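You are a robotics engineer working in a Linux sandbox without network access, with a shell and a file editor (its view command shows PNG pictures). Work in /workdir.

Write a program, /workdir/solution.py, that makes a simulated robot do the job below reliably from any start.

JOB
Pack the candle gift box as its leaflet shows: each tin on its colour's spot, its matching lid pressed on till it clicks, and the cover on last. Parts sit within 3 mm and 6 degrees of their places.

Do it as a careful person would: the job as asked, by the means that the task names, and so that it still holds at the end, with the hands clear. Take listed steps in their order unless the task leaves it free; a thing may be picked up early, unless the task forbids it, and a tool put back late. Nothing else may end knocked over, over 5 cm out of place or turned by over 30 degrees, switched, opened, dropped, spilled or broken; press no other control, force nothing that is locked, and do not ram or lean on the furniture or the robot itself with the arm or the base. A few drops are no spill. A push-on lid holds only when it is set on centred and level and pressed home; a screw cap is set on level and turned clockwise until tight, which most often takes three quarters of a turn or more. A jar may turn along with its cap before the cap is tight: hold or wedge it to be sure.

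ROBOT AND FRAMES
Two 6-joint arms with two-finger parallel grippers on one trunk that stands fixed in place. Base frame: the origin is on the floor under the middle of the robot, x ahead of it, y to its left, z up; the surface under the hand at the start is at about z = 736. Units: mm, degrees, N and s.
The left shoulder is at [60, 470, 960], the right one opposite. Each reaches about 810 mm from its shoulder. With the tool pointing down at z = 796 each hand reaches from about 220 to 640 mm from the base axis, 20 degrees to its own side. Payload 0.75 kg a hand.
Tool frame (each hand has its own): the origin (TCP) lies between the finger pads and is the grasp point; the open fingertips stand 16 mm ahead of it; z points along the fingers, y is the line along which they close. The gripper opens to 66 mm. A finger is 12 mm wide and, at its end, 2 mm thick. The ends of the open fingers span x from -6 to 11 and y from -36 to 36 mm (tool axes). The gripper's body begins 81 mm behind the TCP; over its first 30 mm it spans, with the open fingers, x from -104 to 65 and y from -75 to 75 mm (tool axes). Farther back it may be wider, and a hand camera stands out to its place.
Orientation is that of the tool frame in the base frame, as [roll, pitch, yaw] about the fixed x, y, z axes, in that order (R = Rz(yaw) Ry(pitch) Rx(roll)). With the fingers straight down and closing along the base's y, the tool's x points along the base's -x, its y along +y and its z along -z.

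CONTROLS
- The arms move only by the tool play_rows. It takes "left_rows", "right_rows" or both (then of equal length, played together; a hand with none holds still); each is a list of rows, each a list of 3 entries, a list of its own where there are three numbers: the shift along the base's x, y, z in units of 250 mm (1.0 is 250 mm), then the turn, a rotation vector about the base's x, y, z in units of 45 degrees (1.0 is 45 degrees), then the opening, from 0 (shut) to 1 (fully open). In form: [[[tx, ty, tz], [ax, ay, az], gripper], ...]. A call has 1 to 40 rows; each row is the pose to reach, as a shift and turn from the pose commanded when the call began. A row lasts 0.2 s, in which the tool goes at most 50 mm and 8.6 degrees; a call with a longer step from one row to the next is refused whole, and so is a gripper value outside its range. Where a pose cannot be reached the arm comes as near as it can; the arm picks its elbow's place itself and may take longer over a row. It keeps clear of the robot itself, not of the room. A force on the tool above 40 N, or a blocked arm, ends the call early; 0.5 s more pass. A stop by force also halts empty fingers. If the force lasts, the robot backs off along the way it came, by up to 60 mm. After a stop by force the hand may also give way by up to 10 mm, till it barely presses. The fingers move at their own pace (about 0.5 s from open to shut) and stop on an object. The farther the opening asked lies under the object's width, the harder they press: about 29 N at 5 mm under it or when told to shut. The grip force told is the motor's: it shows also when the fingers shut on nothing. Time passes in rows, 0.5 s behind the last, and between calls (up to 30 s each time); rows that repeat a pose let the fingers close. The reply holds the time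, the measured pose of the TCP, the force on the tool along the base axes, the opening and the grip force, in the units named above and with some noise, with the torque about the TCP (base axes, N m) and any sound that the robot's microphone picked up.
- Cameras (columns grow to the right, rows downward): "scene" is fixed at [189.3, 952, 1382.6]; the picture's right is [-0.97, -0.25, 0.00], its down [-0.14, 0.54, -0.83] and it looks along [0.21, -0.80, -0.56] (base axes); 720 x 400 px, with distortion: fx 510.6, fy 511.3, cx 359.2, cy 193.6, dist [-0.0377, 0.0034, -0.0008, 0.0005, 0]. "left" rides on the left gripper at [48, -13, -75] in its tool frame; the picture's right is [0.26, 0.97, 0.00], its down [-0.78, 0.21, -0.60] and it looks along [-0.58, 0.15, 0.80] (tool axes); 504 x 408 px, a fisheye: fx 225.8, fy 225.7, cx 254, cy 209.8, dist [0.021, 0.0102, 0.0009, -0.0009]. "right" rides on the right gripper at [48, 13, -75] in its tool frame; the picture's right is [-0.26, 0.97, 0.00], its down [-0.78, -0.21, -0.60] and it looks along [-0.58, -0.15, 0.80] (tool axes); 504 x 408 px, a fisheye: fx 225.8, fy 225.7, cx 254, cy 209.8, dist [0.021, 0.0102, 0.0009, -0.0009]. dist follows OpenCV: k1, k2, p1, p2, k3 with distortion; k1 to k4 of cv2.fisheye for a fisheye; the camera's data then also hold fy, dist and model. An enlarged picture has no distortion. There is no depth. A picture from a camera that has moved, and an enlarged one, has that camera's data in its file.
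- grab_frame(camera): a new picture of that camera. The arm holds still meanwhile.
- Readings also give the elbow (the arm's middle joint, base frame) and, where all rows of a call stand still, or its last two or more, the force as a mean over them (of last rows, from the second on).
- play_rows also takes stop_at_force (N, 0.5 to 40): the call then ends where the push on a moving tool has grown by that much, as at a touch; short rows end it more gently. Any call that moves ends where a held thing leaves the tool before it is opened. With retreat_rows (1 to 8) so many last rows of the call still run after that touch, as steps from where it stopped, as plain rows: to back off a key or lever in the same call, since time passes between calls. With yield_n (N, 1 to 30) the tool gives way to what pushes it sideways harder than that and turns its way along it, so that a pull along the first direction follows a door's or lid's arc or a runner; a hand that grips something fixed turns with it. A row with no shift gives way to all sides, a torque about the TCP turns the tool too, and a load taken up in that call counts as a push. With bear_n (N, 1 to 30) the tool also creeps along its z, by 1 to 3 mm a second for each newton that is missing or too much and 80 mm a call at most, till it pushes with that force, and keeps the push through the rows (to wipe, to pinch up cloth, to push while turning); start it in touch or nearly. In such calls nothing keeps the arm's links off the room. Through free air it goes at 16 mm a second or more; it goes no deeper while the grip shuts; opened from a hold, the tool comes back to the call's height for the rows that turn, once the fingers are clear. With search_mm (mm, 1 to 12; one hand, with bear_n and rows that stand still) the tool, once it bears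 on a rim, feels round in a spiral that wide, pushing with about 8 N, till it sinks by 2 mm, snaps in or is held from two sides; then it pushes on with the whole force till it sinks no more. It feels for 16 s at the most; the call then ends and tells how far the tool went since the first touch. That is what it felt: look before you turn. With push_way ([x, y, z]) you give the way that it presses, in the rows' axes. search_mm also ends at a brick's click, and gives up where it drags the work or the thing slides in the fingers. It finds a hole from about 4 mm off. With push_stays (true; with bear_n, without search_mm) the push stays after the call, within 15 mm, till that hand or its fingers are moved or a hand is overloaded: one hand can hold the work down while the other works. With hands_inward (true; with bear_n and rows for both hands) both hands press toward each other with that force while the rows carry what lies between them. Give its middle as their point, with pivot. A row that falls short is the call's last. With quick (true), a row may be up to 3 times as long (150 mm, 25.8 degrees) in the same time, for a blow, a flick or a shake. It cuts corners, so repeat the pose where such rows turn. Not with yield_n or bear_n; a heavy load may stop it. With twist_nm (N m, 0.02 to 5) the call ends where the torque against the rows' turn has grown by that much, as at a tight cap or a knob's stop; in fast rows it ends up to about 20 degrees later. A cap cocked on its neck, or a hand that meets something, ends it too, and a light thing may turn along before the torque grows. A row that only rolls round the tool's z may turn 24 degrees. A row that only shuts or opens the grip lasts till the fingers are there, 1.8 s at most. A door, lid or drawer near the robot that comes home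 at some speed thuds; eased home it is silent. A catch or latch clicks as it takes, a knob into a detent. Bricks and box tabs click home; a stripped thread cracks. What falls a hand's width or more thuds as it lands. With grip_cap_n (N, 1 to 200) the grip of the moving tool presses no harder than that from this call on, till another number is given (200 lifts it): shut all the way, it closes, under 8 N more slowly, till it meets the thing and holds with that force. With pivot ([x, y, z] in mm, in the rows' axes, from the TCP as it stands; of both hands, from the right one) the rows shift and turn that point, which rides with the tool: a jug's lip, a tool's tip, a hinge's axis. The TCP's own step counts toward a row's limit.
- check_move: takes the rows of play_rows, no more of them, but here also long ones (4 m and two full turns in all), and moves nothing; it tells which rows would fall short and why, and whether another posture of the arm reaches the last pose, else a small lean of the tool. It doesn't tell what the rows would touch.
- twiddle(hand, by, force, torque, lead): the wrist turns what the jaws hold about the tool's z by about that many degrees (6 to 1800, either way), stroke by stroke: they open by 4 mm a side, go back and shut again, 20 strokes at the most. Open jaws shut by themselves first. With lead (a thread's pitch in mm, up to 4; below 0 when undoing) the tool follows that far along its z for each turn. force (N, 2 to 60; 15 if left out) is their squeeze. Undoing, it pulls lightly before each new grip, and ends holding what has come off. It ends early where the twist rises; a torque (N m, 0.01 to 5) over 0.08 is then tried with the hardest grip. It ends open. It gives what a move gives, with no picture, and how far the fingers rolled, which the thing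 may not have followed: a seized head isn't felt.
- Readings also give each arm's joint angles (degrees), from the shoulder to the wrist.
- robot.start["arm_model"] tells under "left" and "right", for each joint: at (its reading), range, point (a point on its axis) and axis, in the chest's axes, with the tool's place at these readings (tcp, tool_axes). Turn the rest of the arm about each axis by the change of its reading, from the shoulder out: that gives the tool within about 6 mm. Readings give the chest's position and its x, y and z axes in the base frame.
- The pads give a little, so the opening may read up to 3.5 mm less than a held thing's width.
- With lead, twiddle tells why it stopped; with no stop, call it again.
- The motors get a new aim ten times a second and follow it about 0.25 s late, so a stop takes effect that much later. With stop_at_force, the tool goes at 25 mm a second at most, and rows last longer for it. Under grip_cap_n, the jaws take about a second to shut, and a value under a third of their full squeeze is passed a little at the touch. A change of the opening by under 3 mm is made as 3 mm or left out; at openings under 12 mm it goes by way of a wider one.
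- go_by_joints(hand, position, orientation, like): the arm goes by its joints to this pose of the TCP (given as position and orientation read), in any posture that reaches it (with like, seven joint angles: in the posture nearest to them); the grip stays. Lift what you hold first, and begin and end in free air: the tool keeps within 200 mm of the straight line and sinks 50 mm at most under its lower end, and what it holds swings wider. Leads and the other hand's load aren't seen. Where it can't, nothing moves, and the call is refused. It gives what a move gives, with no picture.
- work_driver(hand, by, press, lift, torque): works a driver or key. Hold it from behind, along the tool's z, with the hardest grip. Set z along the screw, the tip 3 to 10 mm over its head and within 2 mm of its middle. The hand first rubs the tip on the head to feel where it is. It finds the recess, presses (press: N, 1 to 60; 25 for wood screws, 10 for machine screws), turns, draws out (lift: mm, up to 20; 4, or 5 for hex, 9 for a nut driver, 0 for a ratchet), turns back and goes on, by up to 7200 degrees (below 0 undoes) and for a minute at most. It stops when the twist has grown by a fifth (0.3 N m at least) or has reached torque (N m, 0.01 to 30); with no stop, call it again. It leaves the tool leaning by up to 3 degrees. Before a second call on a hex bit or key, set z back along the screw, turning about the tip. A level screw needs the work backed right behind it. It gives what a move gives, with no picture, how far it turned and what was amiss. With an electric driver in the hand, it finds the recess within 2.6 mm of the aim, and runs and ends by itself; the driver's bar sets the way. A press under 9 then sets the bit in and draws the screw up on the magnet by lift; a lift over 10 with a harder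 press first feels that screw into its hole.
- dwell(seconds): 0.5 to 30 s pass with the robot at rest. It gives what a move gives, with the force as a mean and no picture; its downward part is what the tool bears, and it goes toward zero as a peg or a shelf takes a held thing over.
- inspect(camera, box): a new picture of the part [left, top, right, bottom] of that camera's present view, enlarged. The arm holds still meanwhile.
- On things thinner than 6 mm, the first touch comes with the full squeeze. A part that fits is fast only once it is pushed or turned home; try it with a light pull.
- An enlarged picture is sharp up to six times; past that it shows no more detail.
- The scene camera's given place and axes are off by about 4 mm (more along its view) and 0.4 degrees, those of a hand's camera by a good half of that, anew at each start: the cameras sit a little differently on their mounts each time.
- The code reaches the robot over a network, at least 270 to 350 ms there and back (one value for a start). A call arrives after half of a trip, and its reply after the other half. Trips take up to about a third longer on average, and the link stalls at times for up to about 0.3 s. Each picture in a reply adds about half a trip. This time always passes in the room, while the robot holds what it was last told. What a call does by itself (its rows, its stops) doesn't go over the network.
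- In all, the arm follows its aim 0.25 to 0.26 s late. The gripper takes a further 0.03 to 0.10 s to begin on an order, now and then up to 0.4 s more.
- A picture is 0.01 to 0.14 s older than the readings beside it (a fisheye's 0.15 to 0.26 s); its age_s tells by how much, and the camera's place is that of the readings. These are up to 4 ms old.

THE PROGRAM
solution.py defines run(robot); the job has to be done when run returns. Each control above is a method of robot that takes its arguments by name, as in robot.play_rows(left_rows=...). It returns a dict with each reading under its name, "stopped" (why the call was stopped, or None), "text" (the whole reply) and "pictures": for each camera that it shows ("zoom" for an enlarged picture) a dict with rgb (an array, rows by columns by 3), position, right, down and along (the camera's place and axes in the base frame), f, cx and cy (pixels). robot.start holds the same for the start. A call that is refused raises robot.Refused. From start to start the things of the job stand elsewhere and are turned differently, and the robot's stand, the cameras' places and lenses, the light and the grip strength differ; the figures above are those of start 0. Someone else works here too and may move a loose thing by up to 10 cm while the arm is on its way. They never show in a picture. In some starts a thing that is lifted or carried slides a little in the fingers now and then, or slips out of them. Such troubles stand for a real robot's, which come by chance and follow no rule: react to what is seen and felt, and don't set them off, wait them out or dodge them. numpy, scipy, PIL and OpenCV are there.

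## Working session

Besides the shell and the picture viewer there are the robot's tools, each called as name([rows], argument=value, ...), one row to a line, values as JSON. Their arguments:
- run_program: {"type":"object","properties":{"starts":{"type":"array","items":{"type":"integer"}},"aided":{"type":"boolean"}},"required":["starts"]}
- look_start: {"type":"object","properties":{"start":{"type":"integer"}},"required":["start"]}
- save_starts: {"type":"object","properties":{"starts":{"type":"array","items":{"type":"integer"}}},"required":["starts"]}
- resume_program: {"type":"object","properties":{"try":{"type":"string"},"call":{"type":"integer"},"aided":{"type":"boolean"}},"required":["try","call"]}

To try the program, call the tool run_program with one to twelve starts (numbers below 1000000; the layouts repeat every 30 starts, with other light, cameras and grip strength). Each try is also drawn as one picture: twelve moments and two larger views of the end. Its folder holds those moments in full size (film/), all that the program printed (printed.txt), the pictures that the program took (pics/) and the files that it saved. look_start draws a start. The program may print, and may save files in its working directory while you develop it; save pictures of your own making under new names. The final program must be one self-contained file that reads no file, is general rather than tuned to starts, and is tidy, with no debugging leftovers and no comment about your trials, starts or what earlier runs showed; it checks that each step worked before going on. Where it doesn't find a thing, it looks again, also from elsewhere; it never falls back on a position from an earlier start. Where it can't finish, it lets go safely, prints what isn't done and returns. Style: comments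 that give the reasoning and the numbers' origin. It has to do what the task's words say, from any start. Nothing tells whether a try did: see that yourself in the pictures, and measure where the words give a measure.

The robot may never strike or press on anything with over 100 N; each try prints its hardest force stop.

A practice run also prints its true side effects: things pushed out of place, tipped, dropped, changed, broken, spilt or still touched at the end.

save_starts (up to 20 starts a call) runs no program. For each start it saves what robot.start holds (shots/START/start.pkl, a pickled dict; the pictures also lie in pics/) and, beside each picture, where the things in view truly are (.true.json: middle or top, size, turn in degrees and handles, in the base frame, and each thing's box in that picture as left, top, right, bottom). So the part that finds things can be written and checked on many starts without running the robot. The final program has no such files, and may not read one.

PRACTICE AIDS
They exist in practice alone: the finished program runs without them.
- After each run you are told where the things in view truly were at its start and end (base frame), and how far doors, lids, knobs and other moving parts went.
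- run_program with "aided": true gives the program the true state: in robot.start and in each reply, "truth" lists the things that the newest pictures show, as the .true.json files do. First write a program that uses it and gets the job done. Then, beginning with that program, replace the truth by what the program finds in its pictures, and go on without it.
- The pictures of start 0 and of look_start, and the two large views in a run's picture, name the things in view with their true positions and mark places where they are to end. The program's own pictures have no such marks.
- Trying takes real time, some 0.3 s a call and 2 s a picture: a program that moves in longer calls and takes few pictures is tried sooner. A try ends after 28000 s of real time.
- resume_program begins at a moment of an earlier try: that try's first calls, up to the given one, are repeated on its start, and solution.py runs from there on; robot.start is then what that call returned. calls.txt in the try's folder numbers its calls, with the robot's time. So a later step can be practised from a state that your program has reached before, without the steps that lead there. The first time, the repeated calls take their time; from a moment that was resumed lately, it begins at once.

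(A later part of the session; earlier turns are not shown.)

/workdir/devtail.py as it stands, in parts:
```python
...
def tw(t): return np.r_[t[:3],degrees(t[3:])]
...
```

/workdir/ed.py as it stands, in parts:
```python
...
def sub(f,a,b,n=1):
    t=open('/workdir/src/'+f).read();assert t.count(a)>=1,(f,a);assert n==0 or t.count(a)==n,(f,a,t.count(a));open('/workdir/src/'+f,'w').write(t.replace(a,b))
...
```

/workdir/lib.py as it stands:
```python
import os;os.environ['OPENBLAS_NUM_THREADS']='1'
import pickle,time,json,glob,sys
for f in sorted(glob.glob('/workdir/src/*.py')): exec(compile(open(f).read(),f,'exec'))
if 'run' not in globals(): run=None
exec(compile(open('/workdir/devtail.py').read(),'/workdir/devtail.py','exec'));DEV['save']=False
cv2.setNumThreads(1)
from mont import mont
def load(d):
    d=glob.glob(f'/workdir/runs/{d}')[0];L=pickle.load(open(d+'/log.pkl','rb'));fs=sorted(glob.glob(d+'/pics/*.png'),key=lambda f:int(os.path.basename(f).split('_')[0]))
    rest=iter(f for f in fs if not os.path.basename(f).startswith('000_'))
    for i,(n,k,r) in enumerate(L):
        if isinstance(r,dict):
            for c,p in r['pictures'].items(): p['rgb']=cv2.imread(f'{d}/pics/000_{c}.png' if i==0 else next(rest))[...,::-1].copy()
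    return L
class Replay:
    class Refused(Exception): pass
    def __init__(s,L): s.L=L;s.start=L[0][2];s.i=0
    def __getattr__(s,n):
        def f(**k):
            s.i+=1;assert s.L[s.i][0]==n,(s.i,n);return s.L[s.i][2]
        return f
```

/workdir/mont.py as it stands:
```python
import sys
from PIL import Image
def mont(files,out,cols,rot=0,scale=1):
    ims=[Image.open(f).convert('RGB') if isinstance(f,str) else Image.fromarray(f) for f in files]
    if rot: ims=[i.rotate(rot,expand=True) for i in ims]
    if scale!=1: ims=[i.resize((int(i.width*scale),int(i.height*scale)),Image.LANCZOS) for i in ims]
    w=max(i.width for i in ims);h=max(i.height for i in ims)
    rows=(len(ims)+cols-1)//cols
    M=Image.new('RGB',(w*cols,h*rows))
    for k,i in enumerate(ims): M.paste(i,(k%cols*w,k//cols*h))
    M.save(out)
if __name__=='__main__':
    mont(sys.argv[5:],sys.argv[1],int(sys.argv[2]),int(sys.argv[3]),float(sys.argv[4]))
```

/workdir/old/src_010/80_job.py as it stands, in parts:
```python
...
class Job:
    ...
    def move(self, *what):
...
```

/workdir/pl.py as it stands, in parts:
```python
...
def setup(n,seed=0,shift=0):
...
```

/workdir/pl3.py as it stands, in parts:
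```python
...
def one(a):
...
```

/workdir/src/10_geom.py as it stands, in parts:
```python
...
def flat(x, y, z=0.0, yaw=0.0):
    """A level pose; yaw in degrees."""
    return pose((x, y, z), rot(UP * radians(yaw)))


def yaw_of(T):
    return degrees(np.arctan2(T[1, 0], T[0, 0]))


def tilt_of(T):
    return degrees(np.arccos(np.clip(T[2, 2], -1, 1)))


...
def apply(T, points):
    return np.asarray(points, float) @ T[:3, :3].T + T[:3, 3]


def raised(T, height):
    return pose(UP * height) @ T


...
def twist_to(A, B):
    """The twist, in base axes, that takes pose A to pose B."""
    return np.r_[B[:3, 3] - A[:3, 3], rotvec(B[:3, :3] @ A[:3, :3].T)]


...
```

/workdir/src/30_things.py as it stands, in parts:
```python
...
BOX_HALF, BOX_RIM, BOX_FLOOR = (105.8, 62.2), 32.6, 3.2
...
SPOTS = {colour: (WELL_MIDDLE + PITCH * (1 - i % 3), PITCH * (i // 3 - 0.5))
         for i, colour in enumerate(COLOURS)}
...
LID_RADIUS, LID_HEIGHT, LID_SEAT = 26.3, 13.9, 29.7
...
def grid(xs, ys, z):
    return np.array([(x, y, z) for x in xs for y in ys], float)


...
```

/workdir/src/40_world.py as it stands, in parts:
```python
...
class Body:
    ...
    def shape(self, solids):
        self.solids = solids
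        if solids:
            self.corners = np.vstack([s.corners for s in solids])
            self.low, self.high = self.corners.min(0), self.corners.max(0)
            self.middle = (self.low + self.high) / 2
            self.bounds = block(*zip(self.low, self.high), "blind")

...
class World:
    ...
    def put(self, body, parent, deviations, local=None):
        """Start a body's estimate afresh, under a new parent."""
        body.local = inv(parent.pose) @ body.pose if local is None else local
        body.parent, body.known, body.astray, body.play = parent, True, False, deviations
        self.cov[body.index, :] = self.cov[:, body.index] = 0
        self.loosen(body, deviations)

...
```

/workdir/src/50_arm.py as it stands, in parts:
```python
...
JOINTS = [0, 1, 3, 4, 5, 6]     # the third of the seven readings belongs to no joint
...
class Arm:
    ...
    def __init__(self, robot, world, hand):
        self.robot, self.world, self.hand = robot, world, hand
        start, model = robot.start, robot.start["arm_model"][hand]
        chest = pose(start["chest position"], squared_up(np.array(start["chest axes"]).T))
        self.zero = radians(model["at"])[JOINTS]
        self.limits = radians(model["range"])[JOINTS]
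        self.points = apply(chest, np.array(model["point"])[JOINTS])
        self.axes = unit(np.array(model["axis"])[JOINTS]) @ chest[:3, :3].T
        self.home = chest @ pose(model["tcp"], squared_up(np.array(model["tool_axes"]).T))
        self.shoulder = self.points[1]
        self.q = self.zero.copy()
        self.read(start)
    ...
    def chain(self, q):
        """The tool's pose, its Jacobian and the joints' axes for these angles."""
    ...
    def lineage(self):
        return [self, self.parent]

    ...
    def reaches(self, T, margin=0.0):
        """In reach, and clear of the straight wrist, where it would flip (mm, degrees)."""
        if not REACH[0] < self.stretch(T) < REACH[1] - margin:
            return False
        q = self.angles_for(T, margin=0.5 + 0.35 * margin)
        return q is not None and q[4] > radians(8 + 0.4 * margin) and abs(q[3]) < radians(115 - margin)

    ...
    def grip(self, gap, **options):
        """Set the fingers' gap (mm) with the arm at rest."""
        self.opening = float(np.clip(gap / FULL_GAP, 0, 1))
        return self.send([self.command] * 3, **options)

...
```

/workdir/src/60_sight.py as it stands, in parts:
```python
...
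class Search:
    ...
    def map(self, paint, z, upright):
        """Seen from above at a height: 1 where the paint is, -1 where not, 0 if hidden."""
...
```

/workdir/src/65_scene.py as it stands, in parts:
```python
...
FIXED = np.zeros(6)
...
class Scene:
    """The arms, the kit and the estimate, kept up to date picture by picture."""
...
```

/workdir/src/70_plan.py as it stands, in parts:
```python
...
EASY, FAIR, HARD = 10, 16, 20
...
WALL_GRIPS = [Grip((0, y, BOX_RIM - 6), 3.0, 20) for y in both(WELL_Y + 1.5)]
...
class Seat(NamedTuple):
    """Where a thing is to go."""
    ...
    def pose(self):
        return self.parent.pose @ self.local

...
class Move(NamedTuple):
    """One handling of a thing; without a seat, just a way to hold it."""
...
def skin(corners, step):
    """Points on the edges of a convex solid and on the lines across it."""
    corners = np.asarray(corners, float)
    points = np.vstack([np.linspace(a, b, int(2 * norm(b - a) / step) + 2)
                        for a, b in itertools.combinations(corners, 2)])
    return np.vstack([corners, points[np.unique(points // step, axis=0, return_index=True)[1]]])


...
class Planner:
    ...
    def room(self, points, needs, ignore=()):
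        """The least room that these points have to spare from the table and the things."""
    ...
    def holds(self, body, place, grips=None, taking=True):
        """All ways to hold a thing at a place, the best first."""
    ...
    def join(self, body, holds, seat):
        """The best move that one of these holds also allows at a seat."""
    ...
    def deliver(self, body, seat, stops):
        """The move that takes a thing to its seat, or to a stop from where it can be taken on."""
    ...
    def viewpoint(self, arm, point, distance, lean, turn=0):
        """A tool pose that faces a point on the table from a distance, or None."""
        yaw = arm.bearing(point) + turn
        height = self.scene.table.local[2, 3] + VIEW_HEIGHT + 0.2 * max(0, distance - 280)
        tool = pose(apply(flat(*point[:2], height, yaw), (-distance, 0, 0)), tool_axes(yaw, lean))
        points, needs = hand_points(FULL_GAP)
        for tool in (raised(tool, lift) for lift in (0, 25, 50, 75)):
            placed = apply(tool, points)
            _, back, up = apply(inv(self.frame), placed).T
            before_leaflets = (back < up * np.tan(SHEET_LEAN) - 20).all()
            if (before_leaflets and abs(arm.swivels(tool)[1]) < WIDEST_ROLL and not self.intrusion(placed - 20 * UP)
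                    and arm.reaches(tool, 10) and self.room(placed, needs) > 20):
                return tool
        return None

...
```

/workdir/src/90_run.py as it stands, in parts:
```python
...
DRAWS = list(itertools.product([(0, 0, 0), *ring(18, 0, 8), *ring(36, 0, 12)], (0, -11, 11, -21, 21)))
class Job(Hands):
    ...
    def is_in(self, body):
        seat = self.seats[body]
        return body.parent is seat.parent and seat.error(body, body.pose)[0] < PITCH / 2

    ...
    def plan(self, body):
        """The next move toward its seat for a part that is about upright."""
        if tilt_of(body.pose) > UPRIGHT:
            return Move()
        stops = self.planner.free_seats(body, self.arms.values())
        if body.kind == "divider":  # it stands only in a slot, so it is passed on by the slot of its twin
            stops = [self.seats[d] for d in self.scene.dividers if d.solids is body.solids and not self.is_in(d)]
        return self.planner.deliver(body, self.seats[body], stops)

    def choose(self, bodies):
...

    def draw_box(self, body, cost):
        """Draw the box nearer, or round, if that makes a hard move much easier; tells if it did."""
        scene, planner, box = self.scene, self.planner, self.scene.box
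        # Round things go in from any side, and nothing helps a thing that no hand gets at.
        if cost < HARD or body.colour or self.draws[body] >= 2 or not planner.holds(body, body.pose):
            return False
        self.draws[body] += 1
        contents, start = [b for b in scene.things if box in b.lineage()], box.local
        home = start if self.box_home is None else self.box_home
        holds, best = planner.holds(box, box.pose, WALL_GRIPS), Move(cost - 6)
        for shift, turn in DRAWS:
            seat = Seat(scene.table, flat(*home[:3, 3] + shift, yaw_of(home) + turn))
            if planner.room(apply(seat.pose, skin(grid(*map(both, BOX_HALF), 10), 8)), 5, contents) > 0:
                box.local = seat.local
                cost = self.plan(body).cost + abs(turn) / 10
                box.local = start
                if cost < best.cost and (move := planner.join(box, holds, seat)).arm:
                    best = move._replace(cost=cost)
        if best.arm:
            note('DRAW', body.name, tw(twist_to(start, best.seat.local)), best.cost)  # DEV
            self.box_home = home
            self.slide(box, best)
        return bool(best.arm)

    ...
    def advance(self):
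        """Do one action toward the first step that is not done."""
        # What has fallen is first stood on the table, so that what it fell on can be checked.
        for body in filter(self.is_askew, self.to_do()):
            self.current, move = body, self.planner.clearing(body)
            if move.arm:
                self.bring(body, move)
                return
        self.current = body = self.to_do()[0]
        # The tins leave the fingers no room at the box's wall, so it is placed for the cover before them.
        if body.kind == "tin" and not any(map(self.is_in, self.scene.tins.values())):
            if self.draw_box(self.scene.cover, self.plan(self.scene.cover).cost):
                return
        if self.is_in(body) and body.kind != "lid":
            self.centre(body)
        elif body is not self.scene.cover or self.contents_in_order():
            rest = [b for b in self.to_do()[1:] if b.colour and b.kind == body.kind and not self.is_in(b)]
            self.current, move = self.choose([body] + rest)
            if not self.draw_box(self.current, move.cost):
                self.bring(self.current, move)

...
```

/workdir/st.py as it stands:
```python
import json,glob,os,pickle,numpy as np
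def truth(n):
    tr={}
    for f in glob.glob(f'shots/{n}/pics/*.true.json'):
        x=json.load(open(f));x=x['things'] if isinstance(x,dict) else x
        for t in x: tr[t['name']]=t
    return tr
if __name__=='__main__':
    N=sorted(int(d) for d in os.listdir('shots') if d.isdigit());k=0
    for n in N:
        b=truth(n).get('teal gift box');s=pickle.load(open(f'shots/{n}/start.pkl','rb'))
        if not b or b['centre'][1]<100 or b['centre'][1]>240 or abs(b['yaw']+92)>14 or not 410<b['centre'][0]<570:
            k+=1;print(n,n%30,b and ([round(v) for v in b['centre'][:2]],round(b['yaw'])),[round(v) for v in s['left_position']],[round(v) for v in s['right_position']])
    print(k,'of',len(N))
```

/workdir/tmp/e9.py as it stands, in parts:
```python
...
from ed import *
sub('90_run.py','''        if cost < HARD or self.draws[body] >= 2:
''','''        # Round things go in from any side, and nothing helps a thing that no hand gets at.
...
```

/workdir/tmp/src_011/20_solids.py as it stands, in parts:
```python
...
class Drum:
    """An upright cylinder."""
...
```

save_starts(starts=[700,701,702,703,704,705,706,707,708,709,710,711,712,713,714,715,716,717,718,719])

```text
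shots/700: start.pkl, pics/000_scene.true.json, pics/000_right.true.json, pics/000_left.true.json
shots/701: start.pkl, pics/000_scene.true.json, pics/000_right.true.json, pics/000_left.true.json
shots/702: start.pkl, pics/000_scene.true.json, pics/000_right.true.json, pics/000_left.true.json
shots/703: start.pkl, pics/000_scene.true.json, pics/000_right.true.json, pics/000_left.true.json
shots/704: start.pkl, pics/000_scene.true.json, pics/000_right.true.json, pics/000_left.true.json
shots/705: start.pkl, pics/000_scene.true.json, pics/000_right.true.json, pics/000_left.true.json
shots/706: start.pkl, pics/000_scene.true.json, pics/000_right.true.json, pics/000_left.true.json
shots/707: start.pkl, pics/000_scene.true.json, pics/000_right.true.json, pics/000_left.true.json
shots/708: start.pkl, pics/000_scene.true.json, pics/000_right.true.json, pics/000_left.true.json
shots/709: start.pkl, pics/000_scene.true.json, pics/000_right.true.json, pics/000_left.true.json
shots/710: start.pkl, pics/000_scene.true.json, pics/000_right.true.json, pics/000_left.true.json
shots/711: start.pkl, pics/000_scene.true.json, pics/000_right.true.json, pics/000_left.true.json
shots/712: start.pkl, pics/000_scene.true.json, pics/000_right.true.json, pics/000_left.true.json
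shots/713: start.pkl, pics/000_scene.true.json, pics/000_right.true.json, pics/000_left.true.json
shots/714: start.pkl, pics/000_scene.true.json, pics/000_right.true.json, pics/000_left.true.json
shots/715: start.pkl, pics/000_scene.true.json, pics/000_right.true.json, pics/000_left.true.json
shots/716: start.pkl, pics/000_scene.true.json, pics/000_right.true.json, pics/000_left.true.json
shots/717: start.pkl, pics/000_scene.true.json, pics/000_right.true.json, pics/000_left.true.json
shots/718: start.pkl, pics/000_scene.true.json, pics/000_right.true.json, pics/000_left.true.json
shots/719: start.pkl, pics/000_scene.true.json, pics/000_right.true.json, pics/000_left.true.json
```

```bash
cd /workdir && cat > st2.py <<'E'
"""distinct stands of each layout among the saved starts"""
from st import *
from collections import defaultdict
G=defaultdict(lambda:defaultdict(list))
for n in sorted(int(d) for d in os.listdir('shots') if d.isdigit()):
    b=truth(n).get('teal gift box');s=pickle.load(open(f'shots/{n}/start.pkl','rb'))
    k=(round(b['centre'][0]),round(b['centre'][1]),round(b['yaw'])) if b else (0,0,0)
    k=next((j for j in G[n%30] if np.abs(np.subtract(j,k)).max()<6),k)
    G[n%30][k].append(str(n)+('T' if s['chest axes'][2][2]<.99995 else ''))
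for l,g in sorted(G.items()):
    if len(g)>1: print(l,*[f"{k}:{len(v)}{v[:4]}" for k,v in g.items()])
E
python st2.py
```

```text
1 (499, 121, -93):4['1', '91', '151', '691'] (594, 16, -93):4['121', '601', '631', '661']
10 (471, 208, -85):16['10', '40', '160', '190'] (563, -393, -130):8['70', '130', '220', '670'] (517, -217, -130):1['100T'] (704, -385, -130):2['3190', '3220']
12 (463, 197, -90):13['12', '42', '102', '162'] (566, -2, -90):3['72', '132', '642']
17 (564, -6, -80):6['17', '137', '227', '257'] (448, 184, -80):5['107', '167', '197', '617']
19 (500, 192, -90):7['19', '139', '169', '619'] (286, 844, -45):1['109']
20 (680, -358, -135):3['50', '80', '3290'] (486, 168, -90):12['110', '140', '620', '680'] (590, 72, -90):3['650', '710', '3140']
```

```bash
cd /workdir && python - <<'E'
from lib import *
for n in (100,1,50,650):
    s=pickle.load(open(f'shots/{n}/start.pkl','rb'))
    for name,c in (('told',{}),('level',{'chest position':[0,0,960],'chest axes':np.eye(3).tolist()})):
        class R: start={**s,**c}
        S=Scene(R)
        print(n,name,[(tw(twist_to(a.chain(radians(s[h+'_joint angles'])[JOINTS])[0],a.chain(a.q)[0]))).round(1) for h,a in S.arms.items()])
E
grep -n "shoulder" src/*.py; timeout 500 python pl.py '[(650,0,0),(650,1,5),(710,2,5),(3140,3,5)]' v
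```

```text
100 told [array([ 0.3,  0.1,  0.3,  0.1, -0.1,  0. ]), array([ 0.3, -0.1,  0.2, -0. , -0.1, -0.1])]
100 level [array([ -6.7,  46.9, -22.8,  -3.1,  -0.5,   0. ]), array([-6.4, 45.4, 28.4, -3.2, -0.5, -0.1])]
1 told [array([-0.4, -0.2, -0.1,  0. , -0.1, -0.1]), array([-0.7,  0. , -0.1, -0. ,  0.1,  0. ])]
1 level [array([-0.2, -0.2, -0. ,  0. , -0.1, -0.1]), array([-0.5,  0. ,  0. , -0. ,  0.1,  0. ])]
50 told [array([ 0.3,  0.2, -0.3,  0.1, -0. , -0. ]), array([-0.3, -0. , -0.2, -0. ,  0.1, -0.1])]
50 level [array([ 0.3,  0.1, -0.3,  0.1, -0. , -0. ]), array([-0.5, -0.2, -0.2, -0. ,  0.1, -0.1])]
650 told [array([ 0.1, -0.2,  0.2, -0.1, -0. , -0.1]), array([ 0.2,  0.3,  0.2,  0.1,  0.1, -0. ])]
650 level [array([ 0.1, -0.2,  0.3, -0.1, -0. , -0.1]), array([ 0.2,  0.3,  0.3,  0.1,  0.1, -0. ])]
src/50_arm.py:9:REACH = (180.0, 598.0)          # shoulder to wrist; the arm is straight at 606 mm
src/50_arm.py:54:        self.shoulder = self.points[1]
src/50_arm.py:59:        self.parent = world.add("stand", [], None, pose(self.shoulder), spread(2, 2, 1, 0.6, 0.6, 0.3))
src/50_arm.py:108:        return self.parent.pose @ pose(-self.shoulder)
src/50_arm.py:132:        """The direction from the shoulder to a point (degrees)."""
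src/50_arm.py:133:        x, y, _ = point - self.shoulder
src/70_plan.py:159:        shoulder, (along, _, up) = self.scene.arms["left"].shoulder, apply(inv(self.frame), points).T
src/70_plan.py:161:        foot = np.minimum(FOOT_RADIUS - np.hypot(x - shoulder[0], y - shoulder[1]), shoulder[2] - z)
src/70_plan.py:199:                # An upright hand that faces away from its shoulder is steadiest, a stretched arm least.
src/70_plan.py:250:            cell = cells[np.max([norm(cells - arm.shoulder[:2], axis=1) for arm in near], 0).argmin()]
src/80_job.py:3:# Close to its shoulder and this high over the table, a hand is out of everything's way.
src/80_job.py:27:        above = flat(*arm.shoulder[:2], self.scene.table.local[2, 3] + PERCH_HEIGHT, yaw)
src/80_job.py:62:        for arm in sorted(self.arms.values(), key=lambda a: norm(a.shoulder - scene.box.pose[:3, 3])):
src/80_job.py:79:            for arm in sorted(self.arms.values(), key=lambda a: norm(a.shoulder - point)):
(650, 0, 0) [] ['matchbox'] 129 26 lod:l34 fid:l34 sed:l20 ort:r10 ort:l27 blt:r34 blt:l20 grt:r20 grt:l20 pit:r10 pit:l34 put:r40 put:l27 yet:r34 yet:l40 orl:r10 orl:l27 bll:r20 bll:l20 grl:l10 pil:r10 pil:l34 pul:l34 yel:r0 yel:l40 coc:l50
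(650, 1, 5) [] ['matchbox'] 106 26 lod:l34 fid:l27 sed:l20 ort:r10 ort:l27 blt:r40 blt:l20 grt:r20 grt:l20 pit:r10 pit:l27 put:r40 put:l20 yet:r34 yet:l40 orl:r10 orl:l27 bll:r20 bll:l20 grl:l10 pil:r10 pil:l34 pul:l34 yel:r0 yel:l40 coc:l45
(710, 2, 5) [] ['matchbox'] 113 25 lod:l34 fid:l34 sed:l20 ort:r34 blt:r34 blt:l20 grt:r20 grt:l20 pit:r0 pit:l34 put:r40 put:l27 yet:r34 yet:l40 orl:r0 orl:l27 bll:r20 bll:l20 grl:l10 pil:r10 pil:l34 pul:l34 yel:r0 yel:l40 coc:l50
    yellow lid intr 0 cost 16 head 30
    yellow lid intr 0 cost 14 head -60
    cover intr 0 cost 15 head -80
    yellow lid intr 0 cost 16 head 30
    yellow lid intr 0 cost 16 head 30
    yellow lid intr 0 cost 14 head -60
    cover intr 0 cost 15 head -80multiprocessing.pool.RemoteTraceback: 
"""
Traceback (most recent call last):
  File "/workdir/pl.py", line 39, in one
    DEV['save']=True;J=setup(*a);out=[];dry(J,out);bad=[];t0=time.process_time()
                       ~~~~~^^^^
  File "/workdir/pl.py", line 17, in setup
    pickle.dump({b.name:dict(centre=b.pose[:2,3]+e) for b in S.lids.values() if b.known},open(f,'wb'));return setup(n,seed,shift)
                                                                                                              ~~~~~^^^^^^^^^^^^^^
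  File "/workdir/pl.py", line 18, in setup
    tr={**pickle.load(open(f,'rb')),**tr};l=tr['long divider'];tr['rack']=dict(centre=apply(flat(*l['centre'],l['yaw']),(0,-36,0)),yaw=l['yaw'])
                                            ~~^^^^^^^^^^^^^^^^
KeyError: 'long divider'
"""

The above exception was the direct cause of the following exception:

Traceback (most recent call last):
  File "/workdir/pl.py", line 48, in <module>
    for r in P.imap(one,eval(sys.argv[1])):
             ~~~~~~^^^^^^^^^^^^^^^^^^^^^^^
KeyError: 'long divider'
```

```bash
cd /workdir && cat ed.py pl3.py && python - <<'E'
from ed import *
sub('90_run.py','''    def draw_box(self, body, cost):
        """Draw the box nearer, or round, if that makes a hard move much easier; tells if it did."""
        scene, planner, box = self.scene, self.planner, self.scene.box
        # Round things go in from any side, and nothing helps a thing that no hand gets at.
        if cost < HARD or body.colour or self.draws[body] >= 2 or not planner.holds(body, body.pose):
            return False
        self.draws[body] += 1
''','''    def draw_box(self, moves):
        """Draw the box nearer, or round, if that makes some parts' moves much easier; tells if it did."""
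        scene, planner, box = self.scene, self.planner, self.scene.box
        # Round things go in from any side, and nothing helps a thing that no hand gets at.
        costs = {b: move.cost for b, move in moves.items() if not b.colour and (move.arm or planner.holds(b, b.pose))}
        body = max(costs, key=costs.get, default=None)
        if body is None or costs[body] < HARD or self.draws[body] >= 2:
            return False
        self.draws[body] += 1
''')
sub('90_run.py','Move(cost - 6)','Move(sum(costs.values()) - 6)')
sub('90_run.py','cost = self.plan(body).cost + abs(turn) / 10','cost = sum(self.plan(b).cost for b in costs) + abs(turn) / 10')
sub('90_run.py','''        # The tins leave the fingers no room at the box's wall, so it is placed for the cover before them.
''','''        # The tins leave the fingers no room at the box's wall, so it is first placed for what comes after them.
''')
sub('90_run.py','if self.draw_box(self.scene.cover, self.plan(self.scene.cover).cost):','if self.draw_box({b: self.plan(b) for b in (self.scene.matchbox, self.scene.cover)}):')
sub('90_run.py','self.draw_box(self.current, move.cost)','self.draw_box({self.current: move})')
sub('70_plan.py','''                    and arm.reaches(tool, 10) and self.room(placed, needs) > 20):''','''                    and arm.reaches(tool, 10) and arm.reaches(raised(tool, 55)) and self.room(placed, needs) > 20):''')
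E
timeout 560 python pl.py '[(650,0,0),(710,2,5)]' v
```

```text
import re
def sub(f,a,b,n=1):
    t=open('/workdir/src/'+f).read();assert t.count(a)>=1,(f,a);assert n==0 or t.count(a)==n,(f,a,t.count(a));open('/workdir/src/'+f,'w').write(t.replace(a,b))
def between(f,a,b,new):
    t=open('/workdir/src/'+f).read();i=t.index(a);j=t.index(b,i) if b else len(t);open('/workdir/src/'+f,'w').write(t[:i]+new+t[j:])
"""offline: routes, watchers and survey views"""
from pl import *
def one(a):
    DEV['save']=True;J=setup(*a);out=[];bad=[];P=J.planner;W=set();lifts=[]
    def go(arm):
        def f(*goals,**k):
            q,start=arm.q,arm.pose
            for goal in goals:
                for T in arm.line(start,goal,40):
                    q=arm.angles_for(T,q)
                    if q is None: raise Trouble('cannot reach')
                start=goal
            lifts.append(max(g[2,3] for g in goals)-max(arm.pose[2,3],goals[-1][2,3]));arm.q=q
        return f
    for arm in J.arms.values(): arm.go=go(arm)
    J.scene.look=lambda a:None;J.contents_in_order=lambda:[J.glance(J.scene.box.pose[:3,3],t) or bad.append('noglance') for t in(25,-25)]
    nv=[]
    for arm in J.arms.values():
        V=P.varied_views(arm,J.spots((-110,-30)),7);nv.append(len(V))
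        for v in V:
            try: J.travel(arm,v)
            except Trouble as e: bad.append('survey '+str(e))
        J.park(arm)
    def take(body,move):
        arm=move.arm;T=P.stance(arm,body,move.held,body.pose,move.grip.gap)[1];J.make_way(arm,T[:3,3]);J.travel(arm,raised(T,45));arm.go(T)
        if body is not J.scene.box: J.world.put(body,arm.tool,FIXED,move.held);arm.held=body;arm.gap=move.grip.width
    def set_down(arm,seat,carry=True):
        b=arm.held;T=P.stance(arm,b,b.local,seat.pose,arm.gap+LET_GO,(1,.5,.1))[1];arm.go(raised(arm.pose,25))
        watched=J.scene.box in seat.parent.lineage() and b.kind!='tin';w=watched and J.post_watcher(arm,seat)
        if not w: J.make_way(arm,seat.pose[:3,3])
        J.travel(arm,raised(T,seat.mouth+22))
        if watched:
            w=w or J.post_watcher(arm,seat);W.add((round(norm((w.pose-seat.pose)[:2,3]),-1),round(w.pose[2,3]-J.scene.table.local[2,3],-1)) if w else b.name)
        arm.go(T);J.world.put(b,seat.parent,seat.play,seat.local);arm.held=None;arm.gap=66;arm.go(raised(T,28))
    def press(arm,lid): arm.clicked=True
    def slide(b,m): take(b,m);m.arm.go(m.seat.pose@inv(b.pose)@m.arm.pose);J.world.put(b,J.scene.table,FIXED,m.seat.local);m.arm.go(raised(m.arm.pose,40))
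    J.slide,J.take,J.set_down,J.press=slide,take,set_down,press
    for i in range(45):
        if not J.to_do(): break
        try: J.advance()
        except Trouble as e:
            b=J.current;bad.append(b.name+': '+str(e));J.world.put(b,J.seats[b].parent,FIXED,J.seats[b].local)
            for arm in J.arms.values(): arm.held=None;arm.q=arm.angles_for(J.perch(arm))
            if b.kind=='lid': J.scene.closed(b.parent,b)
    return a[0],nv,bad,W,round(max(lifts))
if __name__=='__main__':
    with mp.Pool(2) as P:
        for r in P.imap(one,eval(sys.argv[1])): print(*r,flush=True)
(650, 0, 0) [] ['matchbox'] 133 26 lod:l34 fid:l34 sed:l20 ort:r10 ort:l27 blt:r34 blt:l20 grt:r20 grt:l20 pit:r10 pit:l34 put:r40 put:l27 yet:r34 yet:l40 orl:r10 orl:l27 bll:r20 bll:l20 grl:l10 pil:r10 pil:l34 pul:l34 yel:r0 yel:l40 coc:l50
(710, 2, 5) [] ['matchbox'] 111 25 lod:l34 fid:l34 sed:l20 ort:r34 blt:r34 blt:l20 grt:r20 grt:l20 pit:r0 pit:l34 put:r40 put:l27 yet:r34 yet:l40 orl:r0 orl:l27 bll:r20 bll:l20 grl:l10 pil:r10 pil:l34 pul:l34 yel:r0 yel:l40 coc:l50
    yellow lid intr 0 cost 16 head 30
    yellow lid intr 0 cost 14 head -60
    cover intr 0 cost 15 head -80
    yellow lid intr 0 cost 16 head 30
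    yellow lid intr 0 cost 14 head -60
    cover intr 0 cost 15 head -80
```

```bash
cd /workdir && cat > tmp/q5.py <<'E'
import sys;sys.path.insert(0,'/workdir')
from pl import *
J=setup(650,0,0);S=J.scene;P=J.planner;m=S.matchbox
for d in S.dividers: J.world.put(d,S.box,FIXED,J.seats[d].local)
for b in S.things: print(b.name,b.pose[:2,3].round(),round(yaw_of(b.pose)),end='; ')
sh=lambda H:[(h.arm.hand[0],round(180-tilt_of(h.held)),h.grip.point[0],round(h.cost)) for h in H]
print('\nat table',sh(P.holds(m,m.pose)));print('at seat',sh(P.holds(m,J.seats[m].pose,taking=False)))
box=S.box;home=box.local;H=P.holds(box,box.pose,WALL_GRIPS);print('wall',sh(H))
contents=[b for b in S.things if box in b.lineage()]
for shift,turn in DRAWS:
    seat=Seat(S.table,flat(*home[:3,3]+shift,yaw_of(home)+turn))
    if P.room(apply(seat.pose, skin(grid(*map(both, BOX_HALF), 10), 8)), 5, contents) > 0:
        box.local=seat.local;c=J.plan(m).cost;c2=J.plan(S.cover).cost if c<99 else 0;box.local=home
        if c<99: print(np.round(shift),turn,round(c),round(min(c2,999)),round(min(999,P.join(box,H,seat).cost)),end=' | ')
E
timeout 560 python tmp/q5.py
```

```text
box [590.  72.] -90; cover [594. 327.] -80; leaflet [690.  72.] -90; rack [429. 335.] -91; matchbox [458. 148.] -109; orange lid [ 461. -185.] 0; blue lid [543. -89.] 0; green lid [426.  32.] 0; yellow lid [ 432. -263.] 0; pink lid [ 536. -176.] 0; purple lid [ 441. -110.] 0; orange tin [ 617. -259.] 0; blue tin [642. -90.] 0; green tin [ 614. -175.] 0; yellow tin [ 709. -253.] 0; pink tin [ 527. -268.] 0; purple tin [ 698. -171.] 0; long divider [590.  86.] -90; first short divider [590.  55.] 0; second short divider [590. 116.] 0; 
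at table [('l', 0, 0, 1), ('l', 10, 0, 1), ('l', 20, 0, 1), ('l', 27, 0, 1), ('l', 34, 0, 2), ('l', 0, -20, 2), ('l', 10, -20, 2), ('l', 20, -20, 2), ('l', 27, -20, 3), ('l', 34, -20, 3), ('l', 40, 0, 4), ('l', 15, 0, 4), ('l', 27, 0, 4), ('l', 40, -20, 5), ('l', 15, -20, 5), ('l', 45, 0, 5), ('l', 27, -20, 6), ('r', 45, -20, 7), ('l', 50, 0, 7), ('l', 45, -20, 7), ('r', 50, -20, 8), ('r', 55, 0, 9), ('r', 55, -20, 10), ('l', 55, 0, 10), ('r', 40, -20, 11), ('r', 60, 0, 12), ('r', 50, 0, 13), ('r', 60, -20, 13), ('l', 50, -20, 16), ('l', 55, -20, 17)]
at seat [('r', 45, -20, 7), ('r', 50, -20, 9), ('r', 55, -20, 10), ('r', 40, -20, 11), ('r', 60, -20, 12), ('r', 50, 0, 13), ('r', 55, 0, 14), ('r', 60, 0, 16)]
wall [('l', 27, 0, 1), ('l', 20, 0, 1), ('l', 34, 0, 2), ('l', 40, 0, 4), ('l', 45, 0, 6), ('l', 27, 0, 6), ('l', 15, 0, 6)]
[0 0 0] 0 13 15 2 | [0 0 0] -11 9 999 3 | [0 0 0] 11 12 7 12 | [0 0 0] -21 5 999 5 | [0 0 0] 21 12 3 999 | [18.  0.  0.] 0 21 999 3 | [18.  0.  0.] -11 13 999 4 | [18.  0.  0.] 11 13 11 14 | [13. 13.  0.] -11 9 999 4 | [13. 13.  0.] 11 16 8 2 | [ 0. 18.  0.] 0 24 11 2 | [ 0. 18.  0.] 11 13 4 2 | [ 0. 18.  0.] 21 13 3 2 | [-13.  13.   0.] 0 13 8 2 | [-13.  13.   0.] -11 5 999 3 | [-13.  13.   0.] 11 12 3 2 | [-13.  13.   0.] 21 12 3 2 | [-18.   0.   0.] 0 12 8 2 | [-18.   0.   0.] -11 9 999 2 | [-18.   0.   0.] 11 8 3 2 | [-18.   0.   0.] -21 4 999 3 | [-18.   0.   0.] 21 12 3 3 | [-13. -13.   0.] 0 8 11 3 | [-13. -13.   0.] -11 13 999 3 | [-13. -13.   0.] 11 8 4 5 | [-13. -13.   0.] -21 5 999 3 | [ -0. -18.   0.] 0 12 20 6 | [ -0. -18.   0.] -21 9 999 10 | [ -0. -18.   0.] 21 11 4 3 | [ 13. -13.   0.] 0 13 999 12 | [ 13. -13.   0.] -11 22 999 4 | [ 13. -13.   0.] 11 12 11 999 | [-31.  18.   0.] 0 10 3 2 | [-31.  18.   0.] -11 4 8 2 | [-36.   0.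   0.] 0 8 4 2 | [-36.   0.   0.] -11 5 12 2 | [-36.   0.   0.] -21 3 999 2 | [-31. -18.   0.] 0 7 8 2 | [-31. -18.   0.] -11 8 21 2 | [-31. -18.   0.] 11 8 3 2 | [-31. -18.   0.] -21 4 999 3 | [ 31. -18.   0.] 0 16 999 8 | 
```

```bash
cd /workdir && sed -n 1,60p src/40_world.py; grep -n "def packed" -A32 src/65_scene.py; grep -n "contextmanager" -A14 src/*.py
```

```text
# ---------------------------------------------------------------- the estimate

def spread(x, y, z, rx, ry, rz):
    """Standard deviations of a pose, in mm and degrees."""
    return np.r_[x, y, z, radians([rx, ry, rz])]


class Body:
    """A rigid thing whose pose, in its parent's frame, is being estimated."""

    def __init__(self, name, solids, parent, local):
        self.name, self.parent, self.local = name, parent, local
        self.known = True
        self.worth = 40             # edge points
        self.play = np.zeros(6)     # how it may shift on its parent, unnoticed
        self.astray = False         # not where it was last seen, and not yet found again
        self.upset = False          # moved by chance, so that it may lie any way
        self.shape(solids)

    def shape(self, solids):
        self.solids = solids
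        if solids:
            self.corners = np.vstack([s.corners for s in solids])
            self.low, self.high = self.corners.min(0), self.corners.max(0)
            self.middle = (self.low + self.high) / 2
            self.bounds = block(*zip(self.low, self.high), "blind")

    @property
    def pose(self):
        return self.local if self.parent is None else self.parent.pose @ self.local

    def lineage(self):
        return [self] + (self.parent.lineage() if self.parent else [])

    def sensitivity(self, points, pulls):
        """How far points move along pulls (both in base axes) for each unknown."""
        T = self.pose
        return np.c_[pulls @ T[:3, :3], np.cross(points - T[:3, 3], pulls) @ T[:3, :3]]

    def correct(self, change):
        self.local = self.local @ pose(change[:3], rot(change[3:]))


PROFILE_STEP = 0.8                                  # px
PROFILE = (np.arange(10) - 4.5) * PROFILE_STEP      # across an edge
WINDOW = np.exp(-0.5 * (PROFILE / 2.4) ** 2)
WINDOW /= WINDOW.sum()
BLUR = np.exp(-0.5 * ((PROFILE[:, None] - PROFILE) / 0.85) ** 2)
BLUR /= BLUR.sum(1, keepdims=True)
# Brightness and two colour differences. Colour weighs more: shadows keep it.
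FEATURES = np.array([[1 / 3, 1 / 3, 1 / 3], [1.1, -1.1, 0], [0.55, 0.55, -1.1]], np.float32).T
# What the model of an arm leaves unexplained in any one picture: the residuals of its fit.
SLOP = spread(0.35, 0.35, 0.35, 0.07, 0.07, 0.07)


def share_found(found, pulls):
    """The share of a body's edge points that were found.

    A long thing that has moved lengthwise still has its long edges in place, so the
    share may be little more than that of the edges across its worst direction.
66:    def packed(self, body):
67-        """A tin hides its spot, and any part darkens its compartment."""
68-        if body.colour and self.box.tops[body.colour] == BOX_FLOOR:
69-            self.box.tops[body.colour] = BOX_FLOOR + TIN_TOP
70-            self.box.solids.append(shade_solid(*SPOTS[body.colour], PITCH / 2, PITCH / 2))
71-
72-    def closed(self, tin, lid):
73-        """Once a lid has clicked, it and its tin are one thing: a candle."""
74-        self.things.remove(lid)
75-        lid.known, tin.kind = False, "candle"
76-        tin.shape(tin.solids + lid_solids(lid.colour, LID_SEAT))
77-
78-    def seen(self, body, rigour=1.0):
79-        """Whether the last picture bore out where the body is thought to be."""
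80-        if body.parent is self.rack:    # it may lean by 10 degrees; the fingers will right it
81-            return self.seen(self.rack, rigour)
82-        return borne_out(body, self.report, 12, rigour) or any(
83-            borne_out(tin, self.report, 25) for tin in self.tins.values() if tin.parent is body)
84-
85-    def missed(self, body):
86-        return body in self.things and self.report.get(body, (0, 0))[0] >= 25 and body.worth > 0 and not self.seen(body)
87-
88-    def take(self, arm, data):
89-        picture = Picture(arm, data)
90-        arm.refine(picture.read @ inv(arm.mount))
91-        picture.postures = {each: each.q for each in self.arms.values()}
92-        return picture
93-
94-    def look(self, arm):
95-        """Take a picture with a hand's camera and bring the estimate up to date."""
96-        return self.digest(self.take(arm, self.robot.grab_frame(camera=arm.hand)["pictures"][arm.hand]))
97-
98-    def peer(self, arm, points):
```

```bash
cd /workdir && python - <<'E'
from ed import *
sub('90_run.py','''        return self.planner.deliver(body, self.seats[body], stops)
''','''        box, solids = self.scene.box, self.scene.box.solids
        if body.kind == "matchbox":     # it goes in beside the candles, also if they are yet to come
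            box.shape(solids + [Drum(LID_RADIUS + 1, (0, BOX_FLOOR + LID_SEAT + LID_HEIGHT), c, SPOTS[c])
                                for c, tin in self.scene.tins.items() if not self.is_in(tin)])
        move = self.planner.deliver(body, self.seats[body], stops)
        box.shape(solids)
        return move
''')
E
timeout 560 python pl.py '[(650,0,0),(710,2,5)]' v
```

```text
(650, 0, 0) [] [] 50 25 lod:l34 fid:l34 sed:l20 Bod:l20@[559.  54.]-79 ort:r27 blt:r34 blt:l20 grt:r20 grt:l20 pit:r10 pit:l27 put:r40 put:l20 yet:r45 orl:r27 bll:r20 bll:l20 grl:l10 pil:r10 pil:l27 pul:l34 yel:r45 mam:l0 mam:r34 coc:l34
(710, 2, 5) [] [] 44 27 lod:l34 fid:l34 sed:l20 Bod:l20@[555.  71.]-90 ort:r27 blt:r34 blt:l20 grt:r20 grt:l20 yet:r34 yet:l34 pit:r0 pit:l27 put:r40 put:l20 orl:r27 bll:r20 bll:l20 grl:l10 yel:r10 yel:l34 pil:r10 pil:l27 pul:l34 mam:l0 mam:r34 coc:l34
    matchbox intr 0 cost 15 head -109
```

```bash
cd /workdir && cat > pl4.py <<'E'
"""pl3 over many starts; prints only the troubles"""
import pl3
from pl3 import *
def safe(a):
    try: return pl3.one(a)
    except KeyError as e: return a[0],None,['skip '+str(e)],set(),0
if __name__=='__main__':
    with mp.Pool(2) as P:
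        for r in P.imap(safe,eval(sys.argv[1])): print(*r,flush=True)
E
nohup python pl4.py '[(n,n,4) for n in list(range(600,720))+[70,130,220,72,132,109,17,137,227,121,54,59,84,89]]' > tmp/pl4.txt 2>&1 &
sleep 570; wc -l tmp/pl4.txt; grep -v '\[\]' tmp/pl4.txt | cut -c1-250
```

```text
40 tmp/pl4.txt
607 [7, 7] ['yellow tin: no arm can bring the yellow tin to its place'] {(370.0, 220.0), (250.0, 160.0), (450.0, 240.0), (250.0, 130.0), (250.0, 210.0)} 42
623 [7, 7] ['yellow tin: no arm can bring the yellow tin to its place'] {(310.0, 210.0), (250.0, 160.0), (540.0, 260.0), (450.0, 240.0), (250.0, 130.0), (250.0, 210.0)} 57
628 [7, 7] ['yellow tin: cannot reach'] {(370.0, 220.0), (250.0, 160.0), (540.0, 260.0), (450.0, 240.0), (250.0, 210.0)} 132
```

```bash
cd /workdir && sleep 570; wc -l tmp/pl4.txt
```

```text
77 tmp/pl4.txt
```

```bash
cd /workdir && sleep 570; wc -l tmp/pl4.txt; grep -v '\[\]' tmp/pl4.txt | cut -c1-250
```

```text
92 tmp/pl4.txt
607 [7, 7] ['yellow tin: no arm can bring the yellow tin to its place'] {(370.0, 220.0), (250.0, 160.0), (450.0, 240.0), (250.0, 130.0), (250.0, 210.0)} 42
623 [7, 7] ['yellow tin: no arm can bring the yellow tin to its place'] {(310.0, 210.0), (250.0, 160.0), (540.0, 260.0), (450.0, 240.0), (250.0, 130.0), (250.0, 210.0)} 57
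628 [7, 7] ['yellow tin: cannot reach'] {(370.0, 220.0), (250.0, 160.0), (540.0, 260.0), (450.0, 240.0), (250.0, 210.0)} 132
658 [7, 7] ['yellow tin: cannot reach'] {(540.0, 210.0), (370.0, 220.0), (450.0, 190.0), (250.0, 160.0), (540.0, 260.0), (450.0, 240.0), (250.0, 200.0)} 132
659 [7, 7] ['purple tin: cannot reach'] {(370.0, 220.0), (310.0, 210.0), (250.0, 160.0), (450.0, 240.0), (250.0, 130.0), (250.0, 210.0), (250.0, 200.0)} 87
670 [7, 7] ['survey cannot reach'] {(450.0, 160.0), (310.0, 140.0), (370.0, 150.0), (250.0, 130.0)} 47
688 [7, 7] ['yellow tin: cannot reach'] {(370.0, 220.0), (250.0, 160.0), (540.0, 260.0), (450.0, 240.0), (250.0, 210.0), (450.0, 310.0)} 132
```

```bash
cd /workdir; pgrep -f pl4.py | wc -l; wc -l tmp/pl4.txt; grep -v '\[\]' tmp/pl4.txt | cut -c1-110; cmp solution.py old/final_v1.py; cp old/final_v1.py solution.py
```

```text
0
153 tmp/pl4.txt
607 [7, 7] ['yellow tin: no arm can bring the yellow tin to its place'] {(370.0, 220.0), (250.0, 160.0), (450.
623 [7, 7] ['yellow tin: no arm can bring the yellow tin to its place'] {(310.0, 210.0), (250.0, 160.0), (540.
628 [7, 7] ['yellow tin: cannot reach'] {(370.0, 220.0), (250.0, 160.0), (540.0, 260.0), (450.0, 240.0), (250.
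658 [7, 7] ['yellow tin: cannot reach'] {(540.0, 210.0), (370.0, 220.0), (450.0, 190.0), (250.0, 160.0), (540.
659 [7, 7] ['purple tin: cannot reach'] {(370.0, 220.0), (310.0, 210.0), (250.0, 160.0), (450.0, 240.0), (250.
670 [7, 7] ['survey cannot reach'] {(450.0, 160.0), (310.0, 140.0), (370.0, 150.0), (250.0, 130.0)} 47
688 [7, 7] ['yellow tin: cannot reach'] {(370.0, 220.0), (250.0, 160.0), (540.0, 260.0), (450.0, 240.0), (250.
718 [7, 7] ['yellow tin: cannot reach'] {(370.0, 220.0), (250.0, 210.0), (450.0, 310.0), (450.0, 240.0)} 132
multiprocessing.pool.RemoteTraceback: 
"""
Traceback (most recent call last):
  File "/workdir/pl4.py", line 5, in safe
    try: return pl3.one(a)
                ~~~~~~~^^^
  File "/workdir/pl3.py", line 23, in one
    J.park(arm)
    ~~~~~~^^^^^
  File "/workdir/src/80_job.py", line 39, in park
    self.travel(arm, goal)
    ~~~~~~~~~~~^^^^^^^^^^^
  File "/workdir/src/80_job.py", line 34, in travel
    arm.go(*self.planner.route(arm, goal))
    ~~~~~~^^^^^^^^^^^^^^^^^^^^^^^^^^^^^^^^
  File "/workdir/pl3.py", line 11, in f
    if q is None: raise Trouble('cannot reach')
                  ^^^^^^^^^^^^^^^^^^^^^^^^^^^^^
lib.Trouble: cannot reach
"""

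The above exception was the direct cause of the following exception:

Traceback (most recent call last):
  File "/workdir/pl4.py", line 9, in <module>
    for r in P.imap(safe,eval(sys.argv[1])): print(*r,flush=True)
             ~~~~~~^^^^^^^^^^^^^^^^^^^^^^^^
lib.Trouble: cannot reach
solution.py old/final_v1.py differ: byte 32805, line 709
```

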